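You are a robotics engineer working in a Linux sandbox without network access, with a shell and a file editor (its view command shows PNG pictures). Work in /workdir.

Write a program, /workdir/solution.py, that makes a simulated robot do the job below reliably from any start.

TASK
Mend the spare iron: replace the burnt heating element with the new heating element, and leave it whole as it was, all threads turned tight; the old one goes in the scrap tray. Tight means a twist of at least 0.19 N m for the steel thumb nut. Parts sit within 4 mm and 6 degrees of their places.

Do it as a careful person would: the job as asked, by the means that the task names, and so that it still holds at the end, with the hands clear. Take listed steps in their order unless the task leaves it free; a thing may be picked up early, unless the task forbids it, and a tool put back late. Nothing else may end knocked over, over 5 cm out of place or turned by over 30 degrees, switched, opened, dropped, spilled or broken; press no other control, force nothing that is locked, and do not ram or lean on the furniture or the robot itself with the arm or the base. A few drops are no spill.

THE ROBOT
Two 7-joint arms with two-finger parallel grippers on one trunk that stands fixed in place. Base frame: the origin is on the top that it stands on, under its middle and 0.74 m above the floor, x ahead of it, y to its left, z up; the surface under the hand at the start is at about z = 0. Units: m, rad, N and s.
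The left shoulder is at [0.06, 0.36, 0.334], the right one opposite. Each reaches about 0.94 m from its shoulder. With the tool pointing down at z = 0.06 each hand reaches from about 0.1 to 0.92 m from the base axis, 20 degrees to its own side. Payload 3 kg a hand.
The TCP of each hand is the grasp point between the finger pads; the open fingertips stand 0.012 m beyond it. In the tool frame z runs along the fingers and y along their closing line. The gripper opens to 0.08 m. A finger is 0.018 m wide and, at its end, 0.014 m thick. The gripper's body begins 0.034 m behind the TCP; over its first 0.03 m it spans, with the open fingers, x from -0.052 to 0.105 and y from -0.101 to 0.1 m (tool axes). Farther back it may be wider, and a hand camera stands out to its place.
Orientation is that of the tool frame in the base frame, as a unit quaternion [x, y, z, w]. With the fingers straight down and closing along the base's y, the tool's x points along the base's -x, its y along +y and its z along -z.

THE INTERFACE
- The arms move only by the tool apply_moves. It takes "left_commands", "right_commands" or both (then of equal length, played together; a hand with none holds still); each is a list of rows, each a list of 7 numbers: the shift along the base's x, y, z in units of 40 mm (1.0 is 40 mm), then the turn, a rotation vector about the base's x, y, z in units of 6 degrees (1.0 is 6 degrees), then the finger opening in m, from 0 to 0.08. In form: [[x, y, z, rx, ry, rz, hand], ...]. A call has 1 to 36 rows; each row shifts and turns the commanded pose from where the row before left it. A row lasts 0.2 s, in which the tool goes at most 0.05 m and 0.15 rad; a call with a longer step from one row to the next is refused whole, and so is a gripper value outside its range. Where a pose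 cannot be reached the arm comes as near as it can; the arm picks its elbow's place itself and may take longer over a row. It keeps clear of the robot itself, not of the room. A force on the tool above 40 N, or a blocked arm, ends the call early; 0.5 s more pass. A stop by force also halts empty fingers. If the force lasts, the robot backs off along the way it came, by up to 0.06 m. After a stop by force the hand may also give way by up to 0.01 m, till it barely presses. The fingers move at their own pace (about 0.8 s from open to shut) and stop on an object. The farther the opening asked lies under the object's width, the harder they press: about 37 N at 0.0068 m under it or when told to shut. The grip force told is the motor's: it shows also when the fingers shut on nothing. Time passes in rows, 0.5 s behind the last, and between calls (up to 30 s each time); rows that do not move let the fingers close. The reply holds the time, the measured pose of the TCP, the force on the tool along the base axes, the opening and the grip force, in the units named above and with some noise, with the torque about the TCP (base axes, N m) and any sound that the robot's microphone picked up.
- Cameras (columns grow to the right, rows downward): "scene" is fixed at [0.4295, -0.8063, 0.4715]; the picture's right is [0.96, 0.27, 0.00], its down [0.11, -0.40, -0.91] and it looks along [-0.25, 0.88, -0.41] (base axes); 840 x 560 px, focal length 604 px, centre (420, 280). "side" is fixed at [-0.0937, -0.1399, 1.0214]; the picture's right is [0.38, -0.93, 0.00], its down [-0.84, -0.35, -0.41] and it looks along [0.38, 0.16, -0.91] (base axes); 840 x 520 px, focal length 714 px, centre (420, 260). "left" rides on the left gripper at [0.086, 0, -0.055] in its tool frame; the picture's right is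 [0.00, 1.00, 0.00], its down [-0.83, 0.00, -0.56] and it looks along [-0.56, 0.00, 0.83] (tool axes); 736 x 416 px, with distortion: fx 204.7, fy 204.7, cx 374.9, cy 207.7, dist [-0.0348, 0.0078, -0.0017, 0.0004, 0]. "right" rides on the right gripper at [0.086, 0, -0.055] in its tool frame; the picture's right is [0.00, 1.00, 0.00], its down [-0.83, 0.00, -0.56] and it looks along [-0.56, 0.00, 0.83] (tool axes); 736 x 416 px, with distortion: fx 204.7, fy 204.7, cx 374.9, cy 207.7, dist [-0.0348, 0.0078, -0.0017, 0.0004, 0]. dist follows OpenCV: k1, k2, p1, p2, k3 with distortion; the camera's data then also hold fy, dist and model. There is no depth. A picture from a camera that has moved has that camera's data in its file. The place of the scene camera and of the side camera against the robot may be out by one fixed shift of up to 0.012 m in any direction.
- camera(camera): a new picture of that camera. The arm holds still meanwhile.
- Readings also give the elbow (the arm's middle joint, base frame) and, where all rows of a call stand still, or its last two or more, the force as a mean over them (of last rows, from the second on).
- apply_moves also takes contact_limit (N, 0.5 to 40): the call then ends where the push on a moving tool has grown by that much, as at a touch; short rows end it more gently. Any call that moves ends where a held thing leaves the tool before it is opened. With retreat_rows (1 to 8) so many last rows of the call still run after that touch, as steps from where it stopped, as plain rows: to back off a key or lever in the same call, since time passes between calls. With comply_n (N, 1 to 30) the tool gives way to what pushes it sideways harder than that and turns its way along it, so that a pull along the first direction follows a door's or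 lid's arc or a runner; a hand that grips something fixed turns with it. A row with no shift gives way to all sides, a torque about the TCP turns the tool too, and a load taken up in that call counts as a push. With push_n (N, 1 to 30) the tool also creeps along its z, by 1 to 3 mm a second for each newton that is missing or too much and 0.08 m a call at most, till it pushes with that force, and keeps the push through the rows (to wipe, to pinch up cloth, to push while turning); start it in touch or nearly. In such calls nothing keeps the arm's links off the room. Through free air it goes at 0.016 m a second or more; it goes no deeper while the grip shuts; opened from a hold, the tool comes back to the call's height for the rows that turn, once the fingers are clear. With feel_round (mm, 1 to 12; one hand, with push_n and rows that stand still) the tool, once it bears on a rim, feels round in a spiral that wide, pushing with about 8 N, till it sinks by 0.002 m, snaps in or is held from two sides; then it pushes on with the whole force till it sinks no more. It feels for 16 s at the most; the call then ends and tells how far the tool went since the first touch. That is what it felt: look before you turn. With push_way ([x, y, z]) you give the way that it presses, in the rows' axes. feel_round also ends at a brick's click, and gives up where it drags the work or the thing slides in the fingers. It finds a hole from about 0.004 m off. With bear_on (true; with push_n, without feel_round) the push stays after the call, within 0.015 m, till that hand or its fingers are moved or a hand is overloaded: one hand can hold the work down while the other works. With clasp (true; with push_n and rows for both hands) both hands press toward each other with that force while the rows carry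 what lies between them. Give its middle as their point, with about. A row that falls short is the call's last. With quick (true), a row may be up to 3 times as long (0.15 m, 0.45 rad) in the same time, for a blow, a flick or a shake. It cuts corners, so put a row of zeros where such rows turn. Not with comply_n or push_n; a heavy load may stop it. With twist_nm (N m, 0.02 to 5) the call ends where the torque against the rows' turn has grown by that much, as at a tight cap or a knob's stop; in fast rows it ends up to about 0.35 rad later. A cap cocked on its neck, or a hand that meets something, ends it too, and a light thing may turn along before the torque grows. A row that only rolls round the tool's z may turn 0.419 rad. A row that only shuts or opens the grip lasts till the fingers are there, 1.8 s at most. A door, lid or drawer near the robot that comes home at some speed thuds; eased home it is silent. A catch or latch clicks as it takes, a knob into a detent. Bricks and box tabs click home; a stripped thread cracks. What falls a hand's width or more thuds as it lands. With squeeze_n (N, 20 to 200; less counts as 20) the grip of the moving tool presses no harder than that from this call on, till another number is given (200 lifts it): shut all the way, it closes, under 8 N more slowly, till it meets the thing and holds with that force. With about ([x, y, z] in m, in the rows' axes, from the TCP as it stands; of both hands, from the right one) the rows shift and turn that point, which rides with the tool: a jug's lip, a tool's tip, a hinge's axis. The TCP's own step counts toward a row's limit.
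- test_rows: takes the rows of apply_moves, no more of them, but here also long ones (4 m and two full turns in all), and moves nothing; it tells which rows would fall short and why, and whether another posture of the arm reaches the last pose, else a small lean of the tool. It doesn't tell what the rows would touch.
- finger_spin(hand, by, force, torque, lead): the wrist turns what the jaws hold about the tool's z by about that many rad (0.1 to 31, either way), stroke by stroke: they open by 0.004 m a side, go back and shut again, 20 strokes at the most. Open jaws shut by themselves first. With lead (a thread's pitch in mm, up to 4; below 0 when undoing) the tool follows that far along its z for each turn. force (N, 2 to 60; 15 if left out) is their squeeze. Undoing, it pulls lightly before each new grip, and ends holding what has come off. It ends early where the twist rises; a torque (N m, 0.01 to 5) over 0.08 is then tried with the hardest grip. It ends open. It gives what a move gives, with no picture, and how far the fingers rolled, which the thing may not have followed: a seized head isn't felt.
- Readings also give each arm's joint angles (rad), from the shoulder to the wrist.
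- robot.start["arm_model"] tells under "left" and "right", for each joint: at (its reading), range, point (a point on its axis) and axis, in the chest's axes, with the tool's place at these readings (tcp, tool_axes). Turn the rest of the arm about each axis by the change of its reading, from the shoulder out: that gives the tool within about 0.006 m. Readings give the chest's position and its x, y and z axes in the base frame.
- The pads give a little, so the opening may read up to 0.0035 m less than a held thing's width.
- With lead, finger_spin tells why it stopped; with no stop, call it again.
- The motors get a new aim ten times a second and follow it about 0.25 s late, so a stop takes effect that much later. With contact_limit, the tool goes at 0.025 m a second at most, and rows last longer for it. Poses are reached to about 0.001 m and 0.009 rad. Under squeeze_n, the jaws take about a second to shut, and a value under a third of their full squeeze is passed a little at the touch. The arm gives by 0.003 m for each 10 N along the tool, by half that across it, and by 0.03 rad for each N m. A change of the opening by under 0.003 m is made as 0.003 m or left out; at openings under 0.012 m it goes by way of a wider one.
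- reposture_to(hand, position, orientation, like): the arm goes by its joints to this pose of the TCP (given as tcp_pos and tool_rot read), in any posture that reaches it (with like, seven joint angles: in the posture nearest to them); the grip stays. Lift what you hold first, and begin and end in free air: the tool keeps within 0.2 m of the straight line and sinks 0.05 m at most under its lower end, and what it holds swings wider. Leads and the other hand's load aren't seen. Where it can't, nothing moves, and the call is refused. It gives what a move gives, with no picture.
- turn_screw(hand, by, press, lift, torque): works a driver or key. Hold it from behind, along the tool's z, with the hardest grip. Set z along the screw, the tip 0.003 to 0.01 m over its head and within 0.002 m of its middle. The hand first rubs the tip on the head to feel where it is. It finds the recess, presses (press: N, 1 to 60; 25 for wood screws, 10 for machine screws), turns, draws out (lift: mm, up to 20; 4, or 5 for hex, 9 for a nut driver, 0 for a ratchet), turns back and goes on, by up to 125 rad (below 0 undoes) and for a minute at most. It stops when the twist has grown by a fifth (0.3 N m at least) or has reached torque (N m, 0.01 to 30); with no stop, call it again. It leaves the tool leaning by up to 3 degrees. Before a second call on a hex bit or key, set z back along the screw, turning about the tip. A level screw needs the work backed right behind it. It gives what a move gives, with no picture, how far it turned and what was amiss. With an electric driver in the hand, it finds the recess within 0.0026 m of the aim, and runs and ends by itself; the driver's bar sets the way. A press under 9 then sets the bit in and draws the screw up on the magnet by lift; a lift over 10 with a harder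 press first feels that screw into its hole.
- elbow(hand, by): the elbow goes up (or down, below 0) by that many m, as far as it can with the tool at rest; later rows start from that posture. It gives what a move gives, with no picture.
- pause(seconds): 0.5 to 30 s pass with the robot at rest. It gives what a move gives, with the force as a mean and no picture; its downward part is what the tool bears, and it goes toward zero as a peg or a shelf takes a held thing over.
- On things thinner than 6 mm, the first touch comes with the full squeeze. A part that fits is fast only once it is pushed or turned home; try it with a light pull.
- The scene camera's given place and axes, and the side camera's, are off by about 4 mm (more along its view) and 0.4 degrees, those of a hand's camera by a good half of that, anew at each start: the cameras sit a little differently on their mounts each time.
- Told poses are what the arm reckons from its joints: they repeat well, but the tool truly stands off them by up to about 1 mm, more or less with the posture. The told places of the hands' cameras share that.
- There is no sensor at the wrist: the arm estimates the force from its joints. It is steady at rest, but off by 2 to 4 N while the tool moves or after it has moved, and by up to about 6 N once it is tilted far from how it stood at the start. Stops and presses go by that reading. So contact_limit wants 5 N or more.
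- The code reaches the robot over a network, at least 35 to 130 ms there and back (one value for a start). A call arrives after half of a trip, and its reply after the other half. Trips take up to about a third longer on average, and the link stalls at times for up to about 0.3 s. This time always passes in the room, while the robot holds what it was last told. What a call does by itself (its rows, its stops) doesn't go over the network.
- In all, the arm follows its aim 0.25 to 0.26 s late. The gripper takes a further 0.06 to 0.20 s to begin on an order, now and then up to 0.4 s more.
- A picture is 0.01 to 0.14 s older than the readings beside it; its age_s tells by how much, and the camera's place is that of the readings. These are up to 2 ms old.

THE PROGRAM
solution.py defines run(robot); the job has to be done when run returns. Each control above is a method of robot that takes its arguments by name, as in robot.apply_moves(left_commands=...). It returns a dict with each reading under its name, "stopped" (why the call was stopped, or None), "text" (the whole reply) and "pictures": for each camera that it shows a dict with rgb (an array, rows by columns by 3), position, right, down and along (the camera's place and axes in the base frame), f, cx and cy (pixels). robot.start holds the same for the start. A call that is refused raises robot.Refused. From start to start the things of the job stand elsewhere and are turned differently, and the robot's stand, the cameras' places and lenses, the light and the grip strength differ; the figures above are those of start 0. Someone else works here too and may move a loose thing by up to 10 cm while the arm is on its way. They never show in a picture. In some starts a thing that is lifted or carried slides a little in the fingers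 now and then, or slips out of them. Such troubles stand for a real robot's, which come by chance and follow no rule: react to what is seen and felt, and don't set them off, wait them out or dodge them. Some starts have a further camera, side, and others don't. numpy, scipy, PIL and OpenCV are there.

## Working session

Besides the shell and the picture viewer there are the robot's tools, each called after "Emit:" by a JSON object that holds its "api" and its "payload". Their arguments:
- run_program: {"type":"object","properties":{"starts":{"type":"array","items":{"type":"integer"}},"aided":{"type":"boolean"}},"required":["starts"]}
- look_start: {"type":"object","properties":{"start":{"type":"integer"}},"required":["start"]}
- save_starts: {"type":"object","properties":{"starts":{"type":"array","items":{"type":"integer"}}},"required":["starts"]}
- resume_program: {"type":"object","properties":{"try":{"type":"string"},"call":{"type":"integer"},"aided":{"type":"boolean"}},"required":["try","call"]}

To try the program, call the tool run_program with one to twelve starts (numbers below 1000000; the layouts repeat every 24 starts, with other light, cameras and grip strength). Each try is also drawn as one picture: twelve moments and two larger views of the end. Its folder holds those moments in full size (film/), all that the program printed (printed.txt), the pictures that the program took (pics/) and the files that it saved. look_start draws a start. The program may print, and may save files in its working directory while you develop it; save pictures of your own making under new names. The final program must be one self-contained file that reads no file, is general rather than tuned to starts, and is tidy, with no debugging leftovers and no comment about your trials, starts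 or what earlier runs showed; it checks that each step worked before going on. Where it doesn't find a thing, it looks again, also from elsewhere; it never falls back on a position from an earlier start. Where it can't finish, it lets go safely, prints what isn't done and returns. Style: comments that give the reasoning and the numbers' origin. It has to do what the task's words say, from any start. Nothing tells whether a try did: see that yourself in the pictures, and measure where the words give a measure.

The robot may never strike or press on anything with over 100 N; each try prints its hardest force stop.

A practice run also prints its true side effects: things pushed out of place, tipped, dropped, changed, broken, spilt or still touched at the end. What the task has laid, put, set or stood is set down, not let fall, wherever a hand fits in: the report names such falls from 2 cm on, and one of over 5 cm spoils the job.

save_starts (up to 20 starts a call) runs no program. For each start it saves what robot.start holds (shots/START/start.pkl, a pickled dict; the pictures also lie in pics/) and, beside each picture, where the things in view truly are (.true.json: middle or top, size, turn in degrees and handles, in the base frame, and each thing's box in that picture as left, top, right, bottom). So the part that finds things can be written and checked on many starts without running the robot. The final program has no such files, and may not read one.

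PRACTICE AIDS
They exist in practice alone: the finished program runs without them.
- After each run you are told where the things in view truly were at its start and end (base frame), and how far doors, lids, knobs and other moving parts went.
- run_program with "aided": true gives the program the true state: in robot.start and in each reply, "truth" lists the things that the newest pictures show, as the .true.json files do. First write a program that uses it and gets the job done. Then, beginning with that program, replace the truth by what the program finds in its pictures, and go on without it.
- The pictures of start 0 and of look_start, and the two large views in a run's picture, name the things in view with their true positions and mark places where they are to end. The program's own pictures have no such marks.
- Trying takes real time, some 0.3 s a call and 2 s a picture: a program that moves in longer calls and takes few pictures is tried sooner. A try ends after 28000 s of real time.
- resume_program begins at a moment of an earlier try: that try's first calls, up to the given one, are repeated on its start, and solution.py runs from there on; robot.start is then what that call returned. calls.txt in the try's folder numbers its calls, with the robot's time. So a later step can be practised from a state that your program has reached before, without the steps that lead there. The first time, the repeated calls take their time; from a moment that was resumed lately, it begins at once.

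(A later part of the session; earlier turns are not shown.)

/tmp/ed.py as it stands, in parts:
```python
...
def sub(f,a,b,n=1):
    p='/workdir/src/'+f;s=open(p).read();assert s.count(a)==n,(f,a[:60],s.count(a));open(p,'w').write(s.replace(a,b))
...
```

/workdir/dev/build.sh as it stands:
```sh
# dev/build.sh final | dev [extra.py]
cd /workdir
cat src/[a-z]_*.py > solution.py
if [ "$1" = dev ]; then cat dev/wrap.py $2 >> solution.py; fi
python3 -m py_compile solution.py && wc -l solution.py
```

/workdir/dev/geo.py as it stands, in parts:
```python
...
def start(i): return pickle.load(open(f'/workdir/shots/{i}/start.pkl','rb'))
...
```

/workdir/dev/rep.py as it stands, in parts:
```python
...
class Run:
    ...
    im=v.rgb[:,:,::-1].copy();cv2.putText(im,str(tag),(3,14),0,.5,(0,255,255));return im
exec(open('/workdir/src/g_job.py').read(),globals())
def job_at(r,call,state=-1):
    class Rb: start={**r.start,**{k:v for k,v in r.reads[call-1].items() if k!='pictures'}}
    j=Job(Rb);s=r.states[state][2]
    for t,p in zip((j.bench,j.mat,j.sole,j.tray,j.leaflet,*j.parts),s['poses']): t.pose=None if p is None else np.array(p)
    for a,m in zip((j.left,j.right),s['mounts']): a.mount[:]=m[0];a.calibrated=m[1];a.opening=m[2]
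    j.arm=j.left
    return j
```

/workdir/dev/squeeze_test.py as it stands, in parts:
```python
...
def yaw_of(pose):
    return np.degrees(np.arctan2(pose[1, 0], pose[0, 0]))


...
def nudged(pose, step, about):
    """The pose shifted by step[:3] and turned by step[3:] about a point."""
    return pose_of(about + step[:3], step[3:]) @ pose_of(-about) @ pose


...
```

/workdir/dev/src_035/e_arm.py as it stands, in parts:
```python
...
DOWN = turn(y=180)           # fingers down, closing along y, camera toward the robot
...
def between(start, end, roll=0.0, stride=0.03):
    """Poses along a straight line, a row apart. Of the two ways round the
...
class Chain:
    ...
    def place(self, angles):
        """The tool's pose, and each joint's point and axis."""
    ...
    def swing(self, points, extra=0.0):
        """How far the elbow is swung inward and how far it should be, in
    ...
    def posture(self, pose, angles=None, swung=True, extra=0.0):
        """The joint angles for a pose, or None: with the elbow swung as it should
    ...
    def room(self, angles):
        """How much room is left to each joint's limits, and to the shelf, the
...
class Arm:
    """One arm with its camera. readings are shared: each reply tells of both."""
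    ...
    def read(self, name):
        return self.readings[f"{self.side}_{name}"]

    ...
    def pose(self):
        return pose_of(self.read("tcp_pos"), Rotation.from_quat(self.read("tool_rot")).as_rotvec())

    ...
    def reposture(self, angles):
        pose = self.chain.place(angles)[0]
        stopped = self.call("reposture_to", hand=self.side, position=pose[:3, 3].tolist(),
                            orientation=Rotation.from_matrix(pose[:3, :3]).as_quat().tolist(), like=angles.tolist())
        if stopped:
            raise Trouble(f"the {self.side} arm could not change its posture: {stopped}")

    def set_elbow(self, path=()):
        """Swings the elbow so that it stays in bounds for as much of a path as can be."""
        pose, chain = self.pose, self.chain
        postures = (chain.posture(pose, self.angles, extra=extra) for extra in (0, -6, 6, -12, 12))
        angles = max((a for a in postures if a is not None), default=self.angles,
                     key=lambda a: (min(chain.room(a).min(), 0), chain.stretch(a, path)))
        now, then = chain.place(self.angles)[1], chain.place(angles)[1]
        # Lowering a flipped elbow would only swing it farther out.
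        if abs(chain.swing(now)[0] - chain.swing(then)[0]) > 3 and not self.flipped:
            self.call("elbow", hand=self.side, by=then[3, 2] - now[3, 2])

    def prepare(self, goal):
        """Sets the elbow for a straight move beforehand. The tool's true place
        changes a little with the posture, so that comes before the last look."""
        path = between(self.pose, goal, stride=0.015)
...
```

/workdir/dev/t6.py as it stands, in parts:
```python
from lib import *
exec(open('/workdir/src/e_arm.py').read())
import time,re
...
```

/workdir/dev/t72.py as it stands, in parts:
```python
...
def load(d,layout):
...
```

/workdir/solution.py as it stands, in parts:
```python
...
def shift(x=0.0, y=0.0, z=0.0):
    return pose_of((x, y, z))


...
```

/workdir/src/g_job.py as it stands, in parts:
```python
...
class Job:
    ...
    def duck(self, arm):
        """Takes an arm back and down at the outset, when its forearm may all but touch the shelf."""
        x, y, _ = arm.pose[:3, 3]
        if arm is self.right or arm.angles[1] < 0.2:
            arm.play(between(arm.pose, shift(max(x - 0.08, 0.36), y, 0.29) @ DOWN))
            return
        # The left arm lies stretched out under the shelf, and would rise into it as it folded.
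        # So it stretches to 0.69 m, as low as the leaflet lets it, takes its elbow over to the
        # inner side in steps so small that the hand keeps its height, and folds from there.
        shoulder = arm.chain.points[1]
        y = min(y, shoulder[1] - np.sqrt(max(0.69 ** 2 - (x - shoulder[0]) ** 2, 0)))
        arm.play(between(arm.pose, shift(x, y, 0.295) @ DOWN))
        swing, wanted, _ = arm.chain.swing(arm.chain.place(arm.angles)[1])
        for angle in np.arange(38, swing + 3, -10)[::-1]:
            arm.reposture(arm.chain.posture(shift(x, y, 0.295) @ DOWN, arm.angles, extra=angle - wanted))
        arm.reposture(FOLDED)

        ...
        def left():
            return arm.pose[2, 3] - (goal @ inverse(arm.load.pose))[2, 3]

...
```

```bash
cd /workdir/dev; cat > t85.py <<'E'
from rep import *
np.set_printoptions(precision=2,suppress=True,linewidth=200)
r=Run('034_start131');j=job_at(r,30);c=j.left.chain
def line(q):
    P,p,ax=c.place(q);s=c.swing(p);rm=c.room(q)
    return f"{(P[:3,3]*1000).round().astype(int)} yaw {yaw_of(P@DOWN):.0f} q {np.array(q)} swing {s[0]:.1f}/{s[1]:.0f} rooms {(rm[7:]*1000).round().astype(int)} el {(p[3]*1000).round()}"
qs=[np.array(q) for q in ([0.003,-0.435,1.196,2.704,0.642,0.714,1.916],[0.159,-0.396,0.572,2.883,0.367,0.625,0.262],[1.719,-0.778,-1.223,2.815,-0.962,0.932,1.199])]
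for q in qs:print(line(q))
q=qs[0];A,B=c.place(qs[0])[0],c.place(qs[1])[0]
for P in between(A,B,1.3,.025):
    q=c.posture(P,q,swung=False);print('   ',line(q))
E_=[];D=[]
for f in sorted(glob.glob('/workdir/runs/0[23]*/log.pkl')):
    if f.split('/')[3]<'028':continue
    try:start,log,states=pickle.load(open(f,'rb'))
    except Exception:continue
    st=dict(start)
    for n,(name,k,rp) in enumerate(log):
        if 'left_joint angles' not in rp:continue
        a=np.array(st['left_joint angles']);b=np.array(rp['left_joint angles']);st.update(rp)
        if name=='elbow' and k['hand']=='left':E_.append((c.swing(c.place(a)[1])[0],c.swing(c.place(b)[1])[0],k['by'],a[3]))
        if name=='apply_moves' and len(k.get('left_commands',()))>5 and n>20 and not rp['stopped'] and np.linalg.norm(c.place(a)[0][:3,3]-c.place(b)[0][:3,3])>.06:
            q=a;P=c.place(q)[0]
            for row in k['left_commands']:
                row=np.array(row);P=nudged(P,np.r_[row[:3]*.04,np.radians(row[3:6]*6)],P[:3,3]);q=c.posture(P,q,swung=False) if q is not None else None
            if q is not None:D.append((c.swing(c.place(b)[1])[0]-c.swing(c.place(q)[1])[0],c.swing(c.place(a)[1])[0],c.swing(c.place(q)[1])[0],b[3],b[1],len(k['left_commands'])))
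E_=np.array(E_);D=np.array(D);print(len(E_),'elbow calls, lowest swings');print(E_[np.argsort(E_[:,0])[:10]]);print('ended outer',(E_[:,1]<3).sum())
print(len(D),np.percentile(D[:,0],[0,.5,2,50,98,100]));print(D[np.argsort(D[:,0])[:10]])
E
OMP_NUM_THREADS=1 python3 t85.py
```

```text
[234   9 179] yaw 73 q [ 0.   -0.43  1.2   2.7   0.64  0.71  1.92] swing 23.4/25 rooms [141 110 182 345] el [-46. 283. 633.]
[332 152 180] yaw -8 q [ 0.16 -0.4   0.57  2.88  0.37  0.62  0.26] swing 12.3/31 rooms [ 75 192 318 274] el [ -4. 325. 652.]
[332 152 180] yaw -8 q [ 1.72 -0.78 -1.22  2.81 -0.96  0.93  1.2 ] swing -42.2/38 rooms [ 37 339 398 223] el [167. 548. 579.]
    [243  22 179] yaw 65 q [ 0.03 -0.43  1.13  2.73  0.62  0.7   1.77] swing 22.5/25 rooms [137 122 194 339] el [-42. 288. 636.]
    [251  35 179] yaw 58 q [ 0.06 -0.42  1.07  2.75  0.6   0.69  1.62] swing 21.6/25 rooms [134 133 206 332] el [-39. 293. 638.]
    [260  48 179] yaw 51 q [ 0.08 -0.42  1.01  2.78  0.58  0.68  1.47] swing 20.7/25 rooms [129 143 218 326] el [-35. 297. 640.]
    [269  61 179] yaw 43 q [ 0.1  -0.42  0.96  2.8   0.56  0.68  1.32] swing 19.9/26 rooms [123 154 230 320] el [-32. 302. 642.]
    [278  74 179] yaw 36 q [ 0.12 -0.42  0.9   2.82  0.54  0.67  1.16] swing 19.0/26 rooms [117 164 242 313] el [-29. 305. 643.]
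    [287  87 180] yaw 29 q [ 0.13 -0.42  0.85  2.83  0.52  0.66  1.01] swing 18.0/27 rooms [110 174 254 307] el [-26. 309. 645.]
    [296 100 180] yaw 22 q [ 0.14 -0.42  0.79  2.85  0.49  0.65  0.86] swing 17.0/28 rooms [104 182 266 301] el [-22. 312. 646.]
    [305 113 180] yaw 14 q [ 0.15 -0.41  0.74  2.86  0.47  0.65  0.71] swing 16.0/29 rooms [ 97 184 279 294] el [-18. 315. 648.]
    [314 126 180] yaw 7 q [ 0.15 -0.41  0.69  2.87  0.44  0.64  0.56] swing 14.9/29 rooms [ 91 186 291 288] el [-14. 318. 649.]
    [323 139 180] yaw -0 q [ 0.15 -0.4   0.63  2.88  0.41  0.63  0.41] swing 13.8/30 rooms [ 84 188 304 281] el [-10. 321. 651.]
    [332 152 180] yaw -8 q [ 0.15 -0.4   0.58  2.88  0.38  0.63  0.26] swing 12.6/31 rooms [ 76 191 317 275] el [ -5. 324. 652.]
2328 elbow calls, lowest swings
[[ 7.24 24.78 -0.03  2.74]
 [ 7.25 25.26 -0.03  2.76]
 [ 7.82 24.61 -0.03  2.75]
 [ 7.87 23.66 -0.03  2.74]
 [ 8.33 24.24 -0.03  2.74]
 [ 8.36 23.61 -0.03  2.75]
 [ 8.39 24.66 -0.03  2.74]
 [ 8.74 25.34 -0.03  2.74]
 [ 8.84 24.91 -0.03  2.73]
 [ 8.86 24.95 -0.03  2.74]]
ended outer 1
3095 [-2.58 -1.25 -0.93  0.19  3.2  42.58]
[[-2.58 31.84 22.25  2.54 -0.37  9.  ]
 [-2.41 36.71 28.9   2.22 -0.52 12.  ]
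 [-2.41 33.02 13.83  2.25 -0.21  8.  ]
 [-1.71 42.82 11.93  2.41 -0.18 15.  ]
 [-1.53 27.55 26.68  2.06 -0.43 12.  ]
 [-1.42 27.46 20.38  2.86 -0.34 12.  ]
 [-1.41 43.55 28.22  2.43 -0.46 17.  ]
 [-1.41 22.95 43.47  2.28 -0.74  9.  ]
 [-1.38 38.04 20.03  2.25 -0.36 12.  ]
 [-1.38 35.31 24.94  1.99 -0.51 12.  ]]
```

```bash
cd /workdir/dev && cat > t86.py <<'E'
from rep import *
np.set_printoptions(precision=3,suppress=True,linewidth=200)
r=Run('034_start131');j=job_at(r,30);c=j.left.chain
print(np.array(r.start['arm_model']['left']['range']).T)
q=np.array([0.159,-0.396,0.572,2.883,0.367,0.625,0.262]);P=c.place(q)[0]
for e in (-30,-24,-18,-12,-6,0,6,12):
    a=c.posture(P,q,extra=e);print(e,a,round(c.swing(c.place(a)[1])[0]),c.place(a)[1][3],(c.room(a)[7:]*1000).round())
E_=[]
for f in sorted(glob.glob('/workdir/runs/0[23]*/log.pkl')):
    try:start,log,states=pickle.load(open(f,'rb'))
    except Exception:continue
    st=dict(start)
    for n,(name,k,rp) in enumerate(log):
        if 'left_joint angles' not in rp:continue
        a=np.array(st['left_joint angles']);b=np.array(rp['left_joint angles']);st.update(rp)
        if name=='elbow' and k['hand']=='left':E_.append((int(f.split('/')[3][:3]),c.swing(c.place(a)[1])[0],c.swing(c.place(b)[1])[0],k['by'],c.place(b)[1][3,2]-c.place(a)[1][3,2],a[3],b[3]))
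E_=np.array(E_);print('run, swing, then, by, got, q4, q4 then');print(E_[np.argsort(-E_[:,5])[:12]]);print('outer');print(E_[(E_[:,2]<3)&(E_[:,1]>0)][:10])
m=E_[(E_[:,1]<16)&(E_[:,3]<-.05)&(E_[:,1]>0)];print('big from low',len(m),(m[:,2]<0).sum());print(m[np.argsort(-m[:,5])[:6]])
E
OMP_NUM_THREADS=1 python3 t86.py
```

```text
[[-2.862 -1.728 -2.862  0.105 -2.862 -0.576 -3.648]
 [ 2.862  1.728  2.862  3.037  2.862  3.124  2.077]]
-30 [ 0.559 -0.349  0.108  2.895  0.07   0.591  0.471] 2 [0.029 0.369 0.659] [ 43. 243. 339. 268.]
-24 [ 0.333 -0.366  0.37   2.89   0.232  0.603  0.357] 8 [0.011 0.345 0.657] [ 59. 215. 327. 271.]
-18 [ 0.134 -0.402  0.602  2.882  0.388  0.629  0.247] 13 [-0.007  0.322  0.651] [ 78. 188. 316. 275.]
-12 [-0.026 -0.452  0.787  2.871  0.527  0.667  0.149] 18 [-0.024  0.299  0.644] [ 94. 163. 308. 277.]
-6 [-0.159 -0.519  0.94   2.858  0.657  0.717  0.056] 24 [-0.042  0.276  0.633] [112. 139. 301. 278.]
0 [-0.259 -0.592  1.054  2.845  0.769  0.775 -0.023] 30 [-0.059  0.254  0.619] [129. 117. 295. 279.]
6 [-0.339 -0.675  1.144  2.832  0.87   0.842 -0.094] 35 [-0.076  0.232  0.602] [145.  97. 291. 279.]
12 [-0.402 -0.767  1.21   2.82   0.959  0.918 -0.155] 41 [-0.092  0.211  0.582] [159.  79. 285. 276.]
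run, swing, then, by, got, q4, q4 then
[[27.    28.472 16.225  0.029  0.026  3.033  3.007]
 [34.    21.34  29.727 -0.021 -0.019  3.033  3.014]
 [27.    19.146 17.245  0.008  0.003  3.032  3.026]
 [34.    13.172 14.858 -0.04  -0.001  3.026  3.025]
 [29.    19.707 47.629 -0.077 -0.078  3.023  2.967]
 [34.    16.948 31.205 -0.026 -0.023  3.023  3.004]
 [25.    10.665 39.514 -0.065 -0.06   3.023  2.969]
 [29.    20.633 48.654 -0.08  -0.081  3.023  2.965]
 [34.    10.385 28.967 -0.029 -0.024  3.021  3.002]
 [30.    15.482 41.093 -0.064 -0.062  3.021  2.965]
 [34.    18.343 36.209 -0.046 -0.048  3.019  2.976]
 [34.    21.106 44.651 -0.078 -0.075  3.016  2.965]]
outer
[[ 28.     19.156 -43.813  -0.071  -0.067   2.936   2.883]]
big from low 183 0
[[25.    10.665 39.514 -0.065 -0.06   3.023  2.969]
 [30.    15.482 41.093 -0.064 -0.062  3.021  2.965]
 [25.    11.503 49.809 -0.102 -0.099  3.014  2.936]
 [24.    14.317 48.302 -0.093 -0.09   3.005  2.934]
 [34.    13.086 40.134 -0.073 -0.068  2.997  2.927]
 [25.     9.909 49.703 -0.098 -0.102  2.991  2.911]]
```

```bash
cd /workdir/dev && rm -rf src_038 && cp -r ../src src_038 && cat > /tmp/e.py <<'E'
from ed import *
sub('e_arm.py','''    def set_elbow(self, path=()):
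''','''    def take_elbow_in(self, pose, goal):
        """Takes the elbow over to a swing of goal degrees, in steps so small that the hand keeps its pose."""
        swing, wanted, _ = self.chain.swing(self.chain.place(self.angles)[1])
        for angle in np.arange(goal, swing + 3, -10)[::-1]:
            angles = self.chain.posture(pose, self.angles, extra=angle - wanted)
            if angles is not None:
                self.reposture(angles)

    def set_elbow(self, path=()):
''')
sub('e_arm.py','''            self.call("elbow", hand=self.side, by=then[3, 2] - now[3, 2])
''','''            self.call("elbow", hand=self.side, by=then[3, 2] - now[3, 2])
            # The robot is told only a height, and is free to reach it on the outer side.
            if self.flipped:
                self.take_elbow_in(pose, chain.swing(then)[0])
''')
sub('g_job.py','''        # So it stretches to 0.69 m, as low as the leaflet lets it, takes its elbow over to the
        # inner side in steps so small that the hand keeps its height, and folds from there.
''','''        # So it stretches to 0.69 m, as low as the leaflet lets it, takes its elbow over to the
        # inner side, and folds from there.
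''')
sub('g_job.py','''        swing, wanted, _ = arm.chain.swing(arm.chain.place(arm.angles)[1])
        for angle in np.arange(38, swing + 3, -10)[::-1]:
            arm.reposture(arm.chain.posture(shift(x, y, 0.295) @ DOWN, arm.angles, extra=angle - wanted))
''','''        arm.take_elbow_in(shift(x, y, 0.295) @ DOWN, 38)
''')
E
PYTHONPATH=. python3 /tmp/e.py; python3 - <<'E'
import sys;sys.path.insert(0,'/workdir/dev')
from geo import start
s=start(13)
open('/workdir/dev/x9.py','w').write(f'''
MODEL = {s["arm_model"]!r}

def run(robot):
    robot.start = {{"arm_model": MODEL, **robot.start}}
    arm = Arm(robot, "left", dict(robot.start), [])
    arm.opening = 0.0
    c, call = arm.chain, arm.call
    def logged(control, **k):
        a = arm.angles
        if control == "elbow" and FORCE: k["by"] = FORCE.pop()
        s = call(control, **k)
        b = arm.angles
        off = np.linalg.norm(c.place((a + b) / 2)[0][:3, 3] - c.place(a)[0][:3, 3])
        print(control[:5], round(k.get("by", 0), 3), "swing", round(c.swing(c.place(b)[1])[0]), arm.read("tcp_pos"), arm.read("gripper_width"), "mid mm", round(1000 * off), s)
        return s
    arm.call = logged
    for by in (-0.0705, -0.074, -0.068):
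        FORCE = [by]
        arm.set_elbow()
        print("flipped", arm.flipped)
        arm.call("elbow", hand="left", by=0.652 - arm.read("elbow")[2])
''')
E
cd /workdir; cat src/[a-z]_*.py dev/x9.py > solution.py; python3 -m py_compile solution.py
```

```text
(no output)
```

Emit:
{"api": "resume_program", "payload": {"try": "038_start157", "call": 147}}

```text
start 157: the program ran to its end; ended at 542 s after 13 calls; force stops 0; side effects: si nut0 is still touched; picture: runs/042_start157/film.png
truly, at the start (base frame, m): heating element middle [0.246, -0.296, 0.019], turned -99.0 degrees; iron cover middle [0.235, -0.047, 0.044], turned -90.0 degrees; iron handle middle [0.235, -0.041, 0.089], turned -90.0 degrees; steel thumb nut middle [0.235, 0.008, 0.134], turned -90.0 degrees; steel thumb nut middle [0.235, -0.09, 0.134], turned -90.0 degrees; scrap top [0.267, 0.233, 0.004], turned -105.0 degrees; spare iron leaflet middle [0.515, -0.051, 0.133], turned -94.0 degrees; spare part board middle [0.296, -0.311, 0.004], turned -94.0 degrees; spare iron sole middle [0.235, -0.05, 0.074], turned -90.0 degrees; repair mat middle [0.235, -0.05, 0.008], turned -90.0 degrees; scrap tray middle [0.267, 0.233, 0.015], turned -105.0 degrees
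truly, at the end (base frame, m): heating element middle [0.246, -0.296, 0.019], turned -99.0 degrees; iron cover middle [0.235, -0.047, 0.044], turned -90.0 degrees; iron handle middle [0.235, -0.041, 0.089], turned -90.0 degrees; steel thumb nut middle [0.332, 0.153, 0.17], turned 146.0 degrees; steel thumb nut middle [0.235, -0.09, 0.134], turned -90.0 degrees; scrap top [0.267, 0.233, 0.004], turned -105.0 degrees; scrap tray middle [0.267, 0.233, 0.015], turned -105.0 degrees; olive t-shirt middle [0.372, -0.546, 0.049], its own corners (two of the hem, then the upper outer ends) [[0.39, -0.625, 0.006], [0.361, -0.53, 0.005], [0.481, -0.617, 0.017], [0.316, -0.61, 0.005]], the middle of its top edge [0.41, -0.463, 0.011], 11% lying open; tee tub middle [0.39, -0.545, 0.04], turned -90.0 degrees; spare iron sole middle [0.235, -0.05, 0.074], turned -90.0 degrees; spare iron leaflet middle [0.515, -0.051, 0.133], turned -94.0 degrees; repair mat middle [0.235, -0.05, 0.008], turned -90.0 degrees; pressing cloth middle [0.167, -0.563, 0.023], its own corners [[0.12, -0.641, 0.026], [0.22, -0.636, 0.01], [0.213, -0.489, 0.03], [0.079, -0.504, 0.029]], 31% lying open; cloth dish middle [0.17, -0.57, 0.013], turned -90.0 degrees; spare part board middle [0.296, -0.311, 0.004], turned -94.0 degrees
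elbow -0.07 swing -42 [0.3318, 0.1522, 0.1801] 0.025 mid mm 76 
repos 0 swing -34 [0.3316, 0.1525, 0.1797] 0.025 mid mm 1 
repos 0 swing -20 [0.3316, 0.1525, 0.1794] 0.025 mid mm 4 
repos 0 swing -12 [0.3317, 0.1524, 0.1793] 0.025 mid mm 2 
repos 0 swing -6 [0.3316, 0.1523, 0.1799] 0.025 mid mm 1 
repos 0 swing 3 [0.3316, 0.1524, 0.1797] 0.025 mid mm 3 
repos 0 swing 12 [0.332, 0.1527, 0.18] 0.025 mid mm 3 
repos 0 swing 22 [0.332, 0.1525, 0.18] 0.025 mid mm 4 
flipped False
elbow 0.015 swing 16 [0.3319, 0.1526, 0.1797] 0.025 mid mm 1 
elbow -0.074 swing 42 [0.3318, 0.1527, 0.1797] 0.025 mid mm 14 
flipped False
elbow 0.072 swing 15 [0.3319, 0.1527, 0.1796] 0.025 mid mm 15 
elbow -0.068 swing 42 [0.3318, 0.1526, 0.1797] 0.025 mid mm 15 
flipped False
elbow 0.072 swing 15 [0.3319, 0.1527, 0.1797] 0.025 mid mm 14
```

```bash
cd /workdir && cp dev/final_038.py solution.py; head -14 runs/042_*/printed.txt
```

```text
elbow -0.07 swing -42 [0.3318, 0.1522, 0.1801] 0.025 mid mm 76 
repos 0 swing -34 [0.3316, 0.1525, 0.1797] 0.025 mid mm 1 
repos 0 swing -20 [0.3316, 0.1525, 0.1794] 0.025 mid mm 4 
repos 0 swing -12 [0.3317, 0.1524, 0.1793] 0.025 mid mm 2 
repos 0 swing -6 [0.3316, 0.1523, 0.1799] 0.025 mid mm 1 
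repos 0 swing 3 [0.3316, 0.1524, 0.1797] 0.025 mid mm 3 
repos 0 swing 12 [0.332, 0.1527, 0.18] 0.025 mid mm 3 
repos 0 swing 22 [0.332, 0.1525, 0.18] 0.025 mid mm 4 
flipped False
elbow 0.015 swing 16 [0.3319, 0.1526, 0.1797] 0.025 mid mm 1 
elbow -0.074 swing 42 [0.3318, 0.1527, 0.1797] 0.025 mid mm 14 
flipped False
elbow 0.072 swing 15 [0.3319, 0.1527, 0.1796] 0.025 mid mm 15 
elbow -0.068 swing 42 [0.3318, 0.1526, 0.1797] 0.025 mid mm 15 
```

```bash
cd /workdir && sh dev/build.sh final && awk 'length>120' solution.py | wc -l && cp solution.py dev/final_043.py; cd dev; export OMP_NUM_THREADS=1; (python3 dry.py 13 > /tmp/d1.txt 2>&1 & python3 dry.py 11 > /tmp/d2.txt 2>&1; wait); cat /tmp/d1.txt /tmp/d2.txt | cut -c1-170; sed -n 1,32p ../solution.py
```

```text
1813 solution.py
0
13 r:l0 f:l0 h:l0 c:l0 b:l0 n:l0 c:l0 h:l0 f:l0 f:l0 r:l0 r:l0 f:l0 ok cpu 31 el 42 rp 4 low 10 joint 0.09 room [1, 1, 29, 44] spin 2.0
11 r:l0 f:l0 h:l0 c:l0 b:l0 n:r0 c:l0 h:l0 f:l0 f:l0 r:l0 r:l0 f:l0 ok cpu 34 el 48 rp 10 low 10 joint 0.04 room [4, -1, 23, 41] spin 2.0
"""Mends the spare iron: swaps its burnt heating element for the new one.

The iron is a stack on the two studs of its sole: element, cover, handle and
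two thumb nuts. The hand undoes the nuts, lays the upper parts aside, puts the
burnt element in the scrap tray, seats the new one, and builds the stack again.

The arms often hide the work from the fixed cameras, so all is found with the
hand cameras, by fitting each thing's measured shape to the edges in their
pictures. A part is looked at before it is taken, in the fingers, and after it
is let go. One that has slid is placed as it then sits; one that has fallen or
been moved is looked for and taken anew.
"""

import contextlib
import copy
import functools
import itertools

import cv2
import numpy as np
from scipy.spatial import ConvexHull
from scipy.spatial.transform import Rotation

UP = np.array([0.0, 0.0, 1.0])


class Trouble(Exception):
    """A step did not work; the text says what was seen or felt."""


# ---------------------------------------------------------------------------
# Poses are 4 x 4 matrices. Lengths are in metres; angles that are written
```

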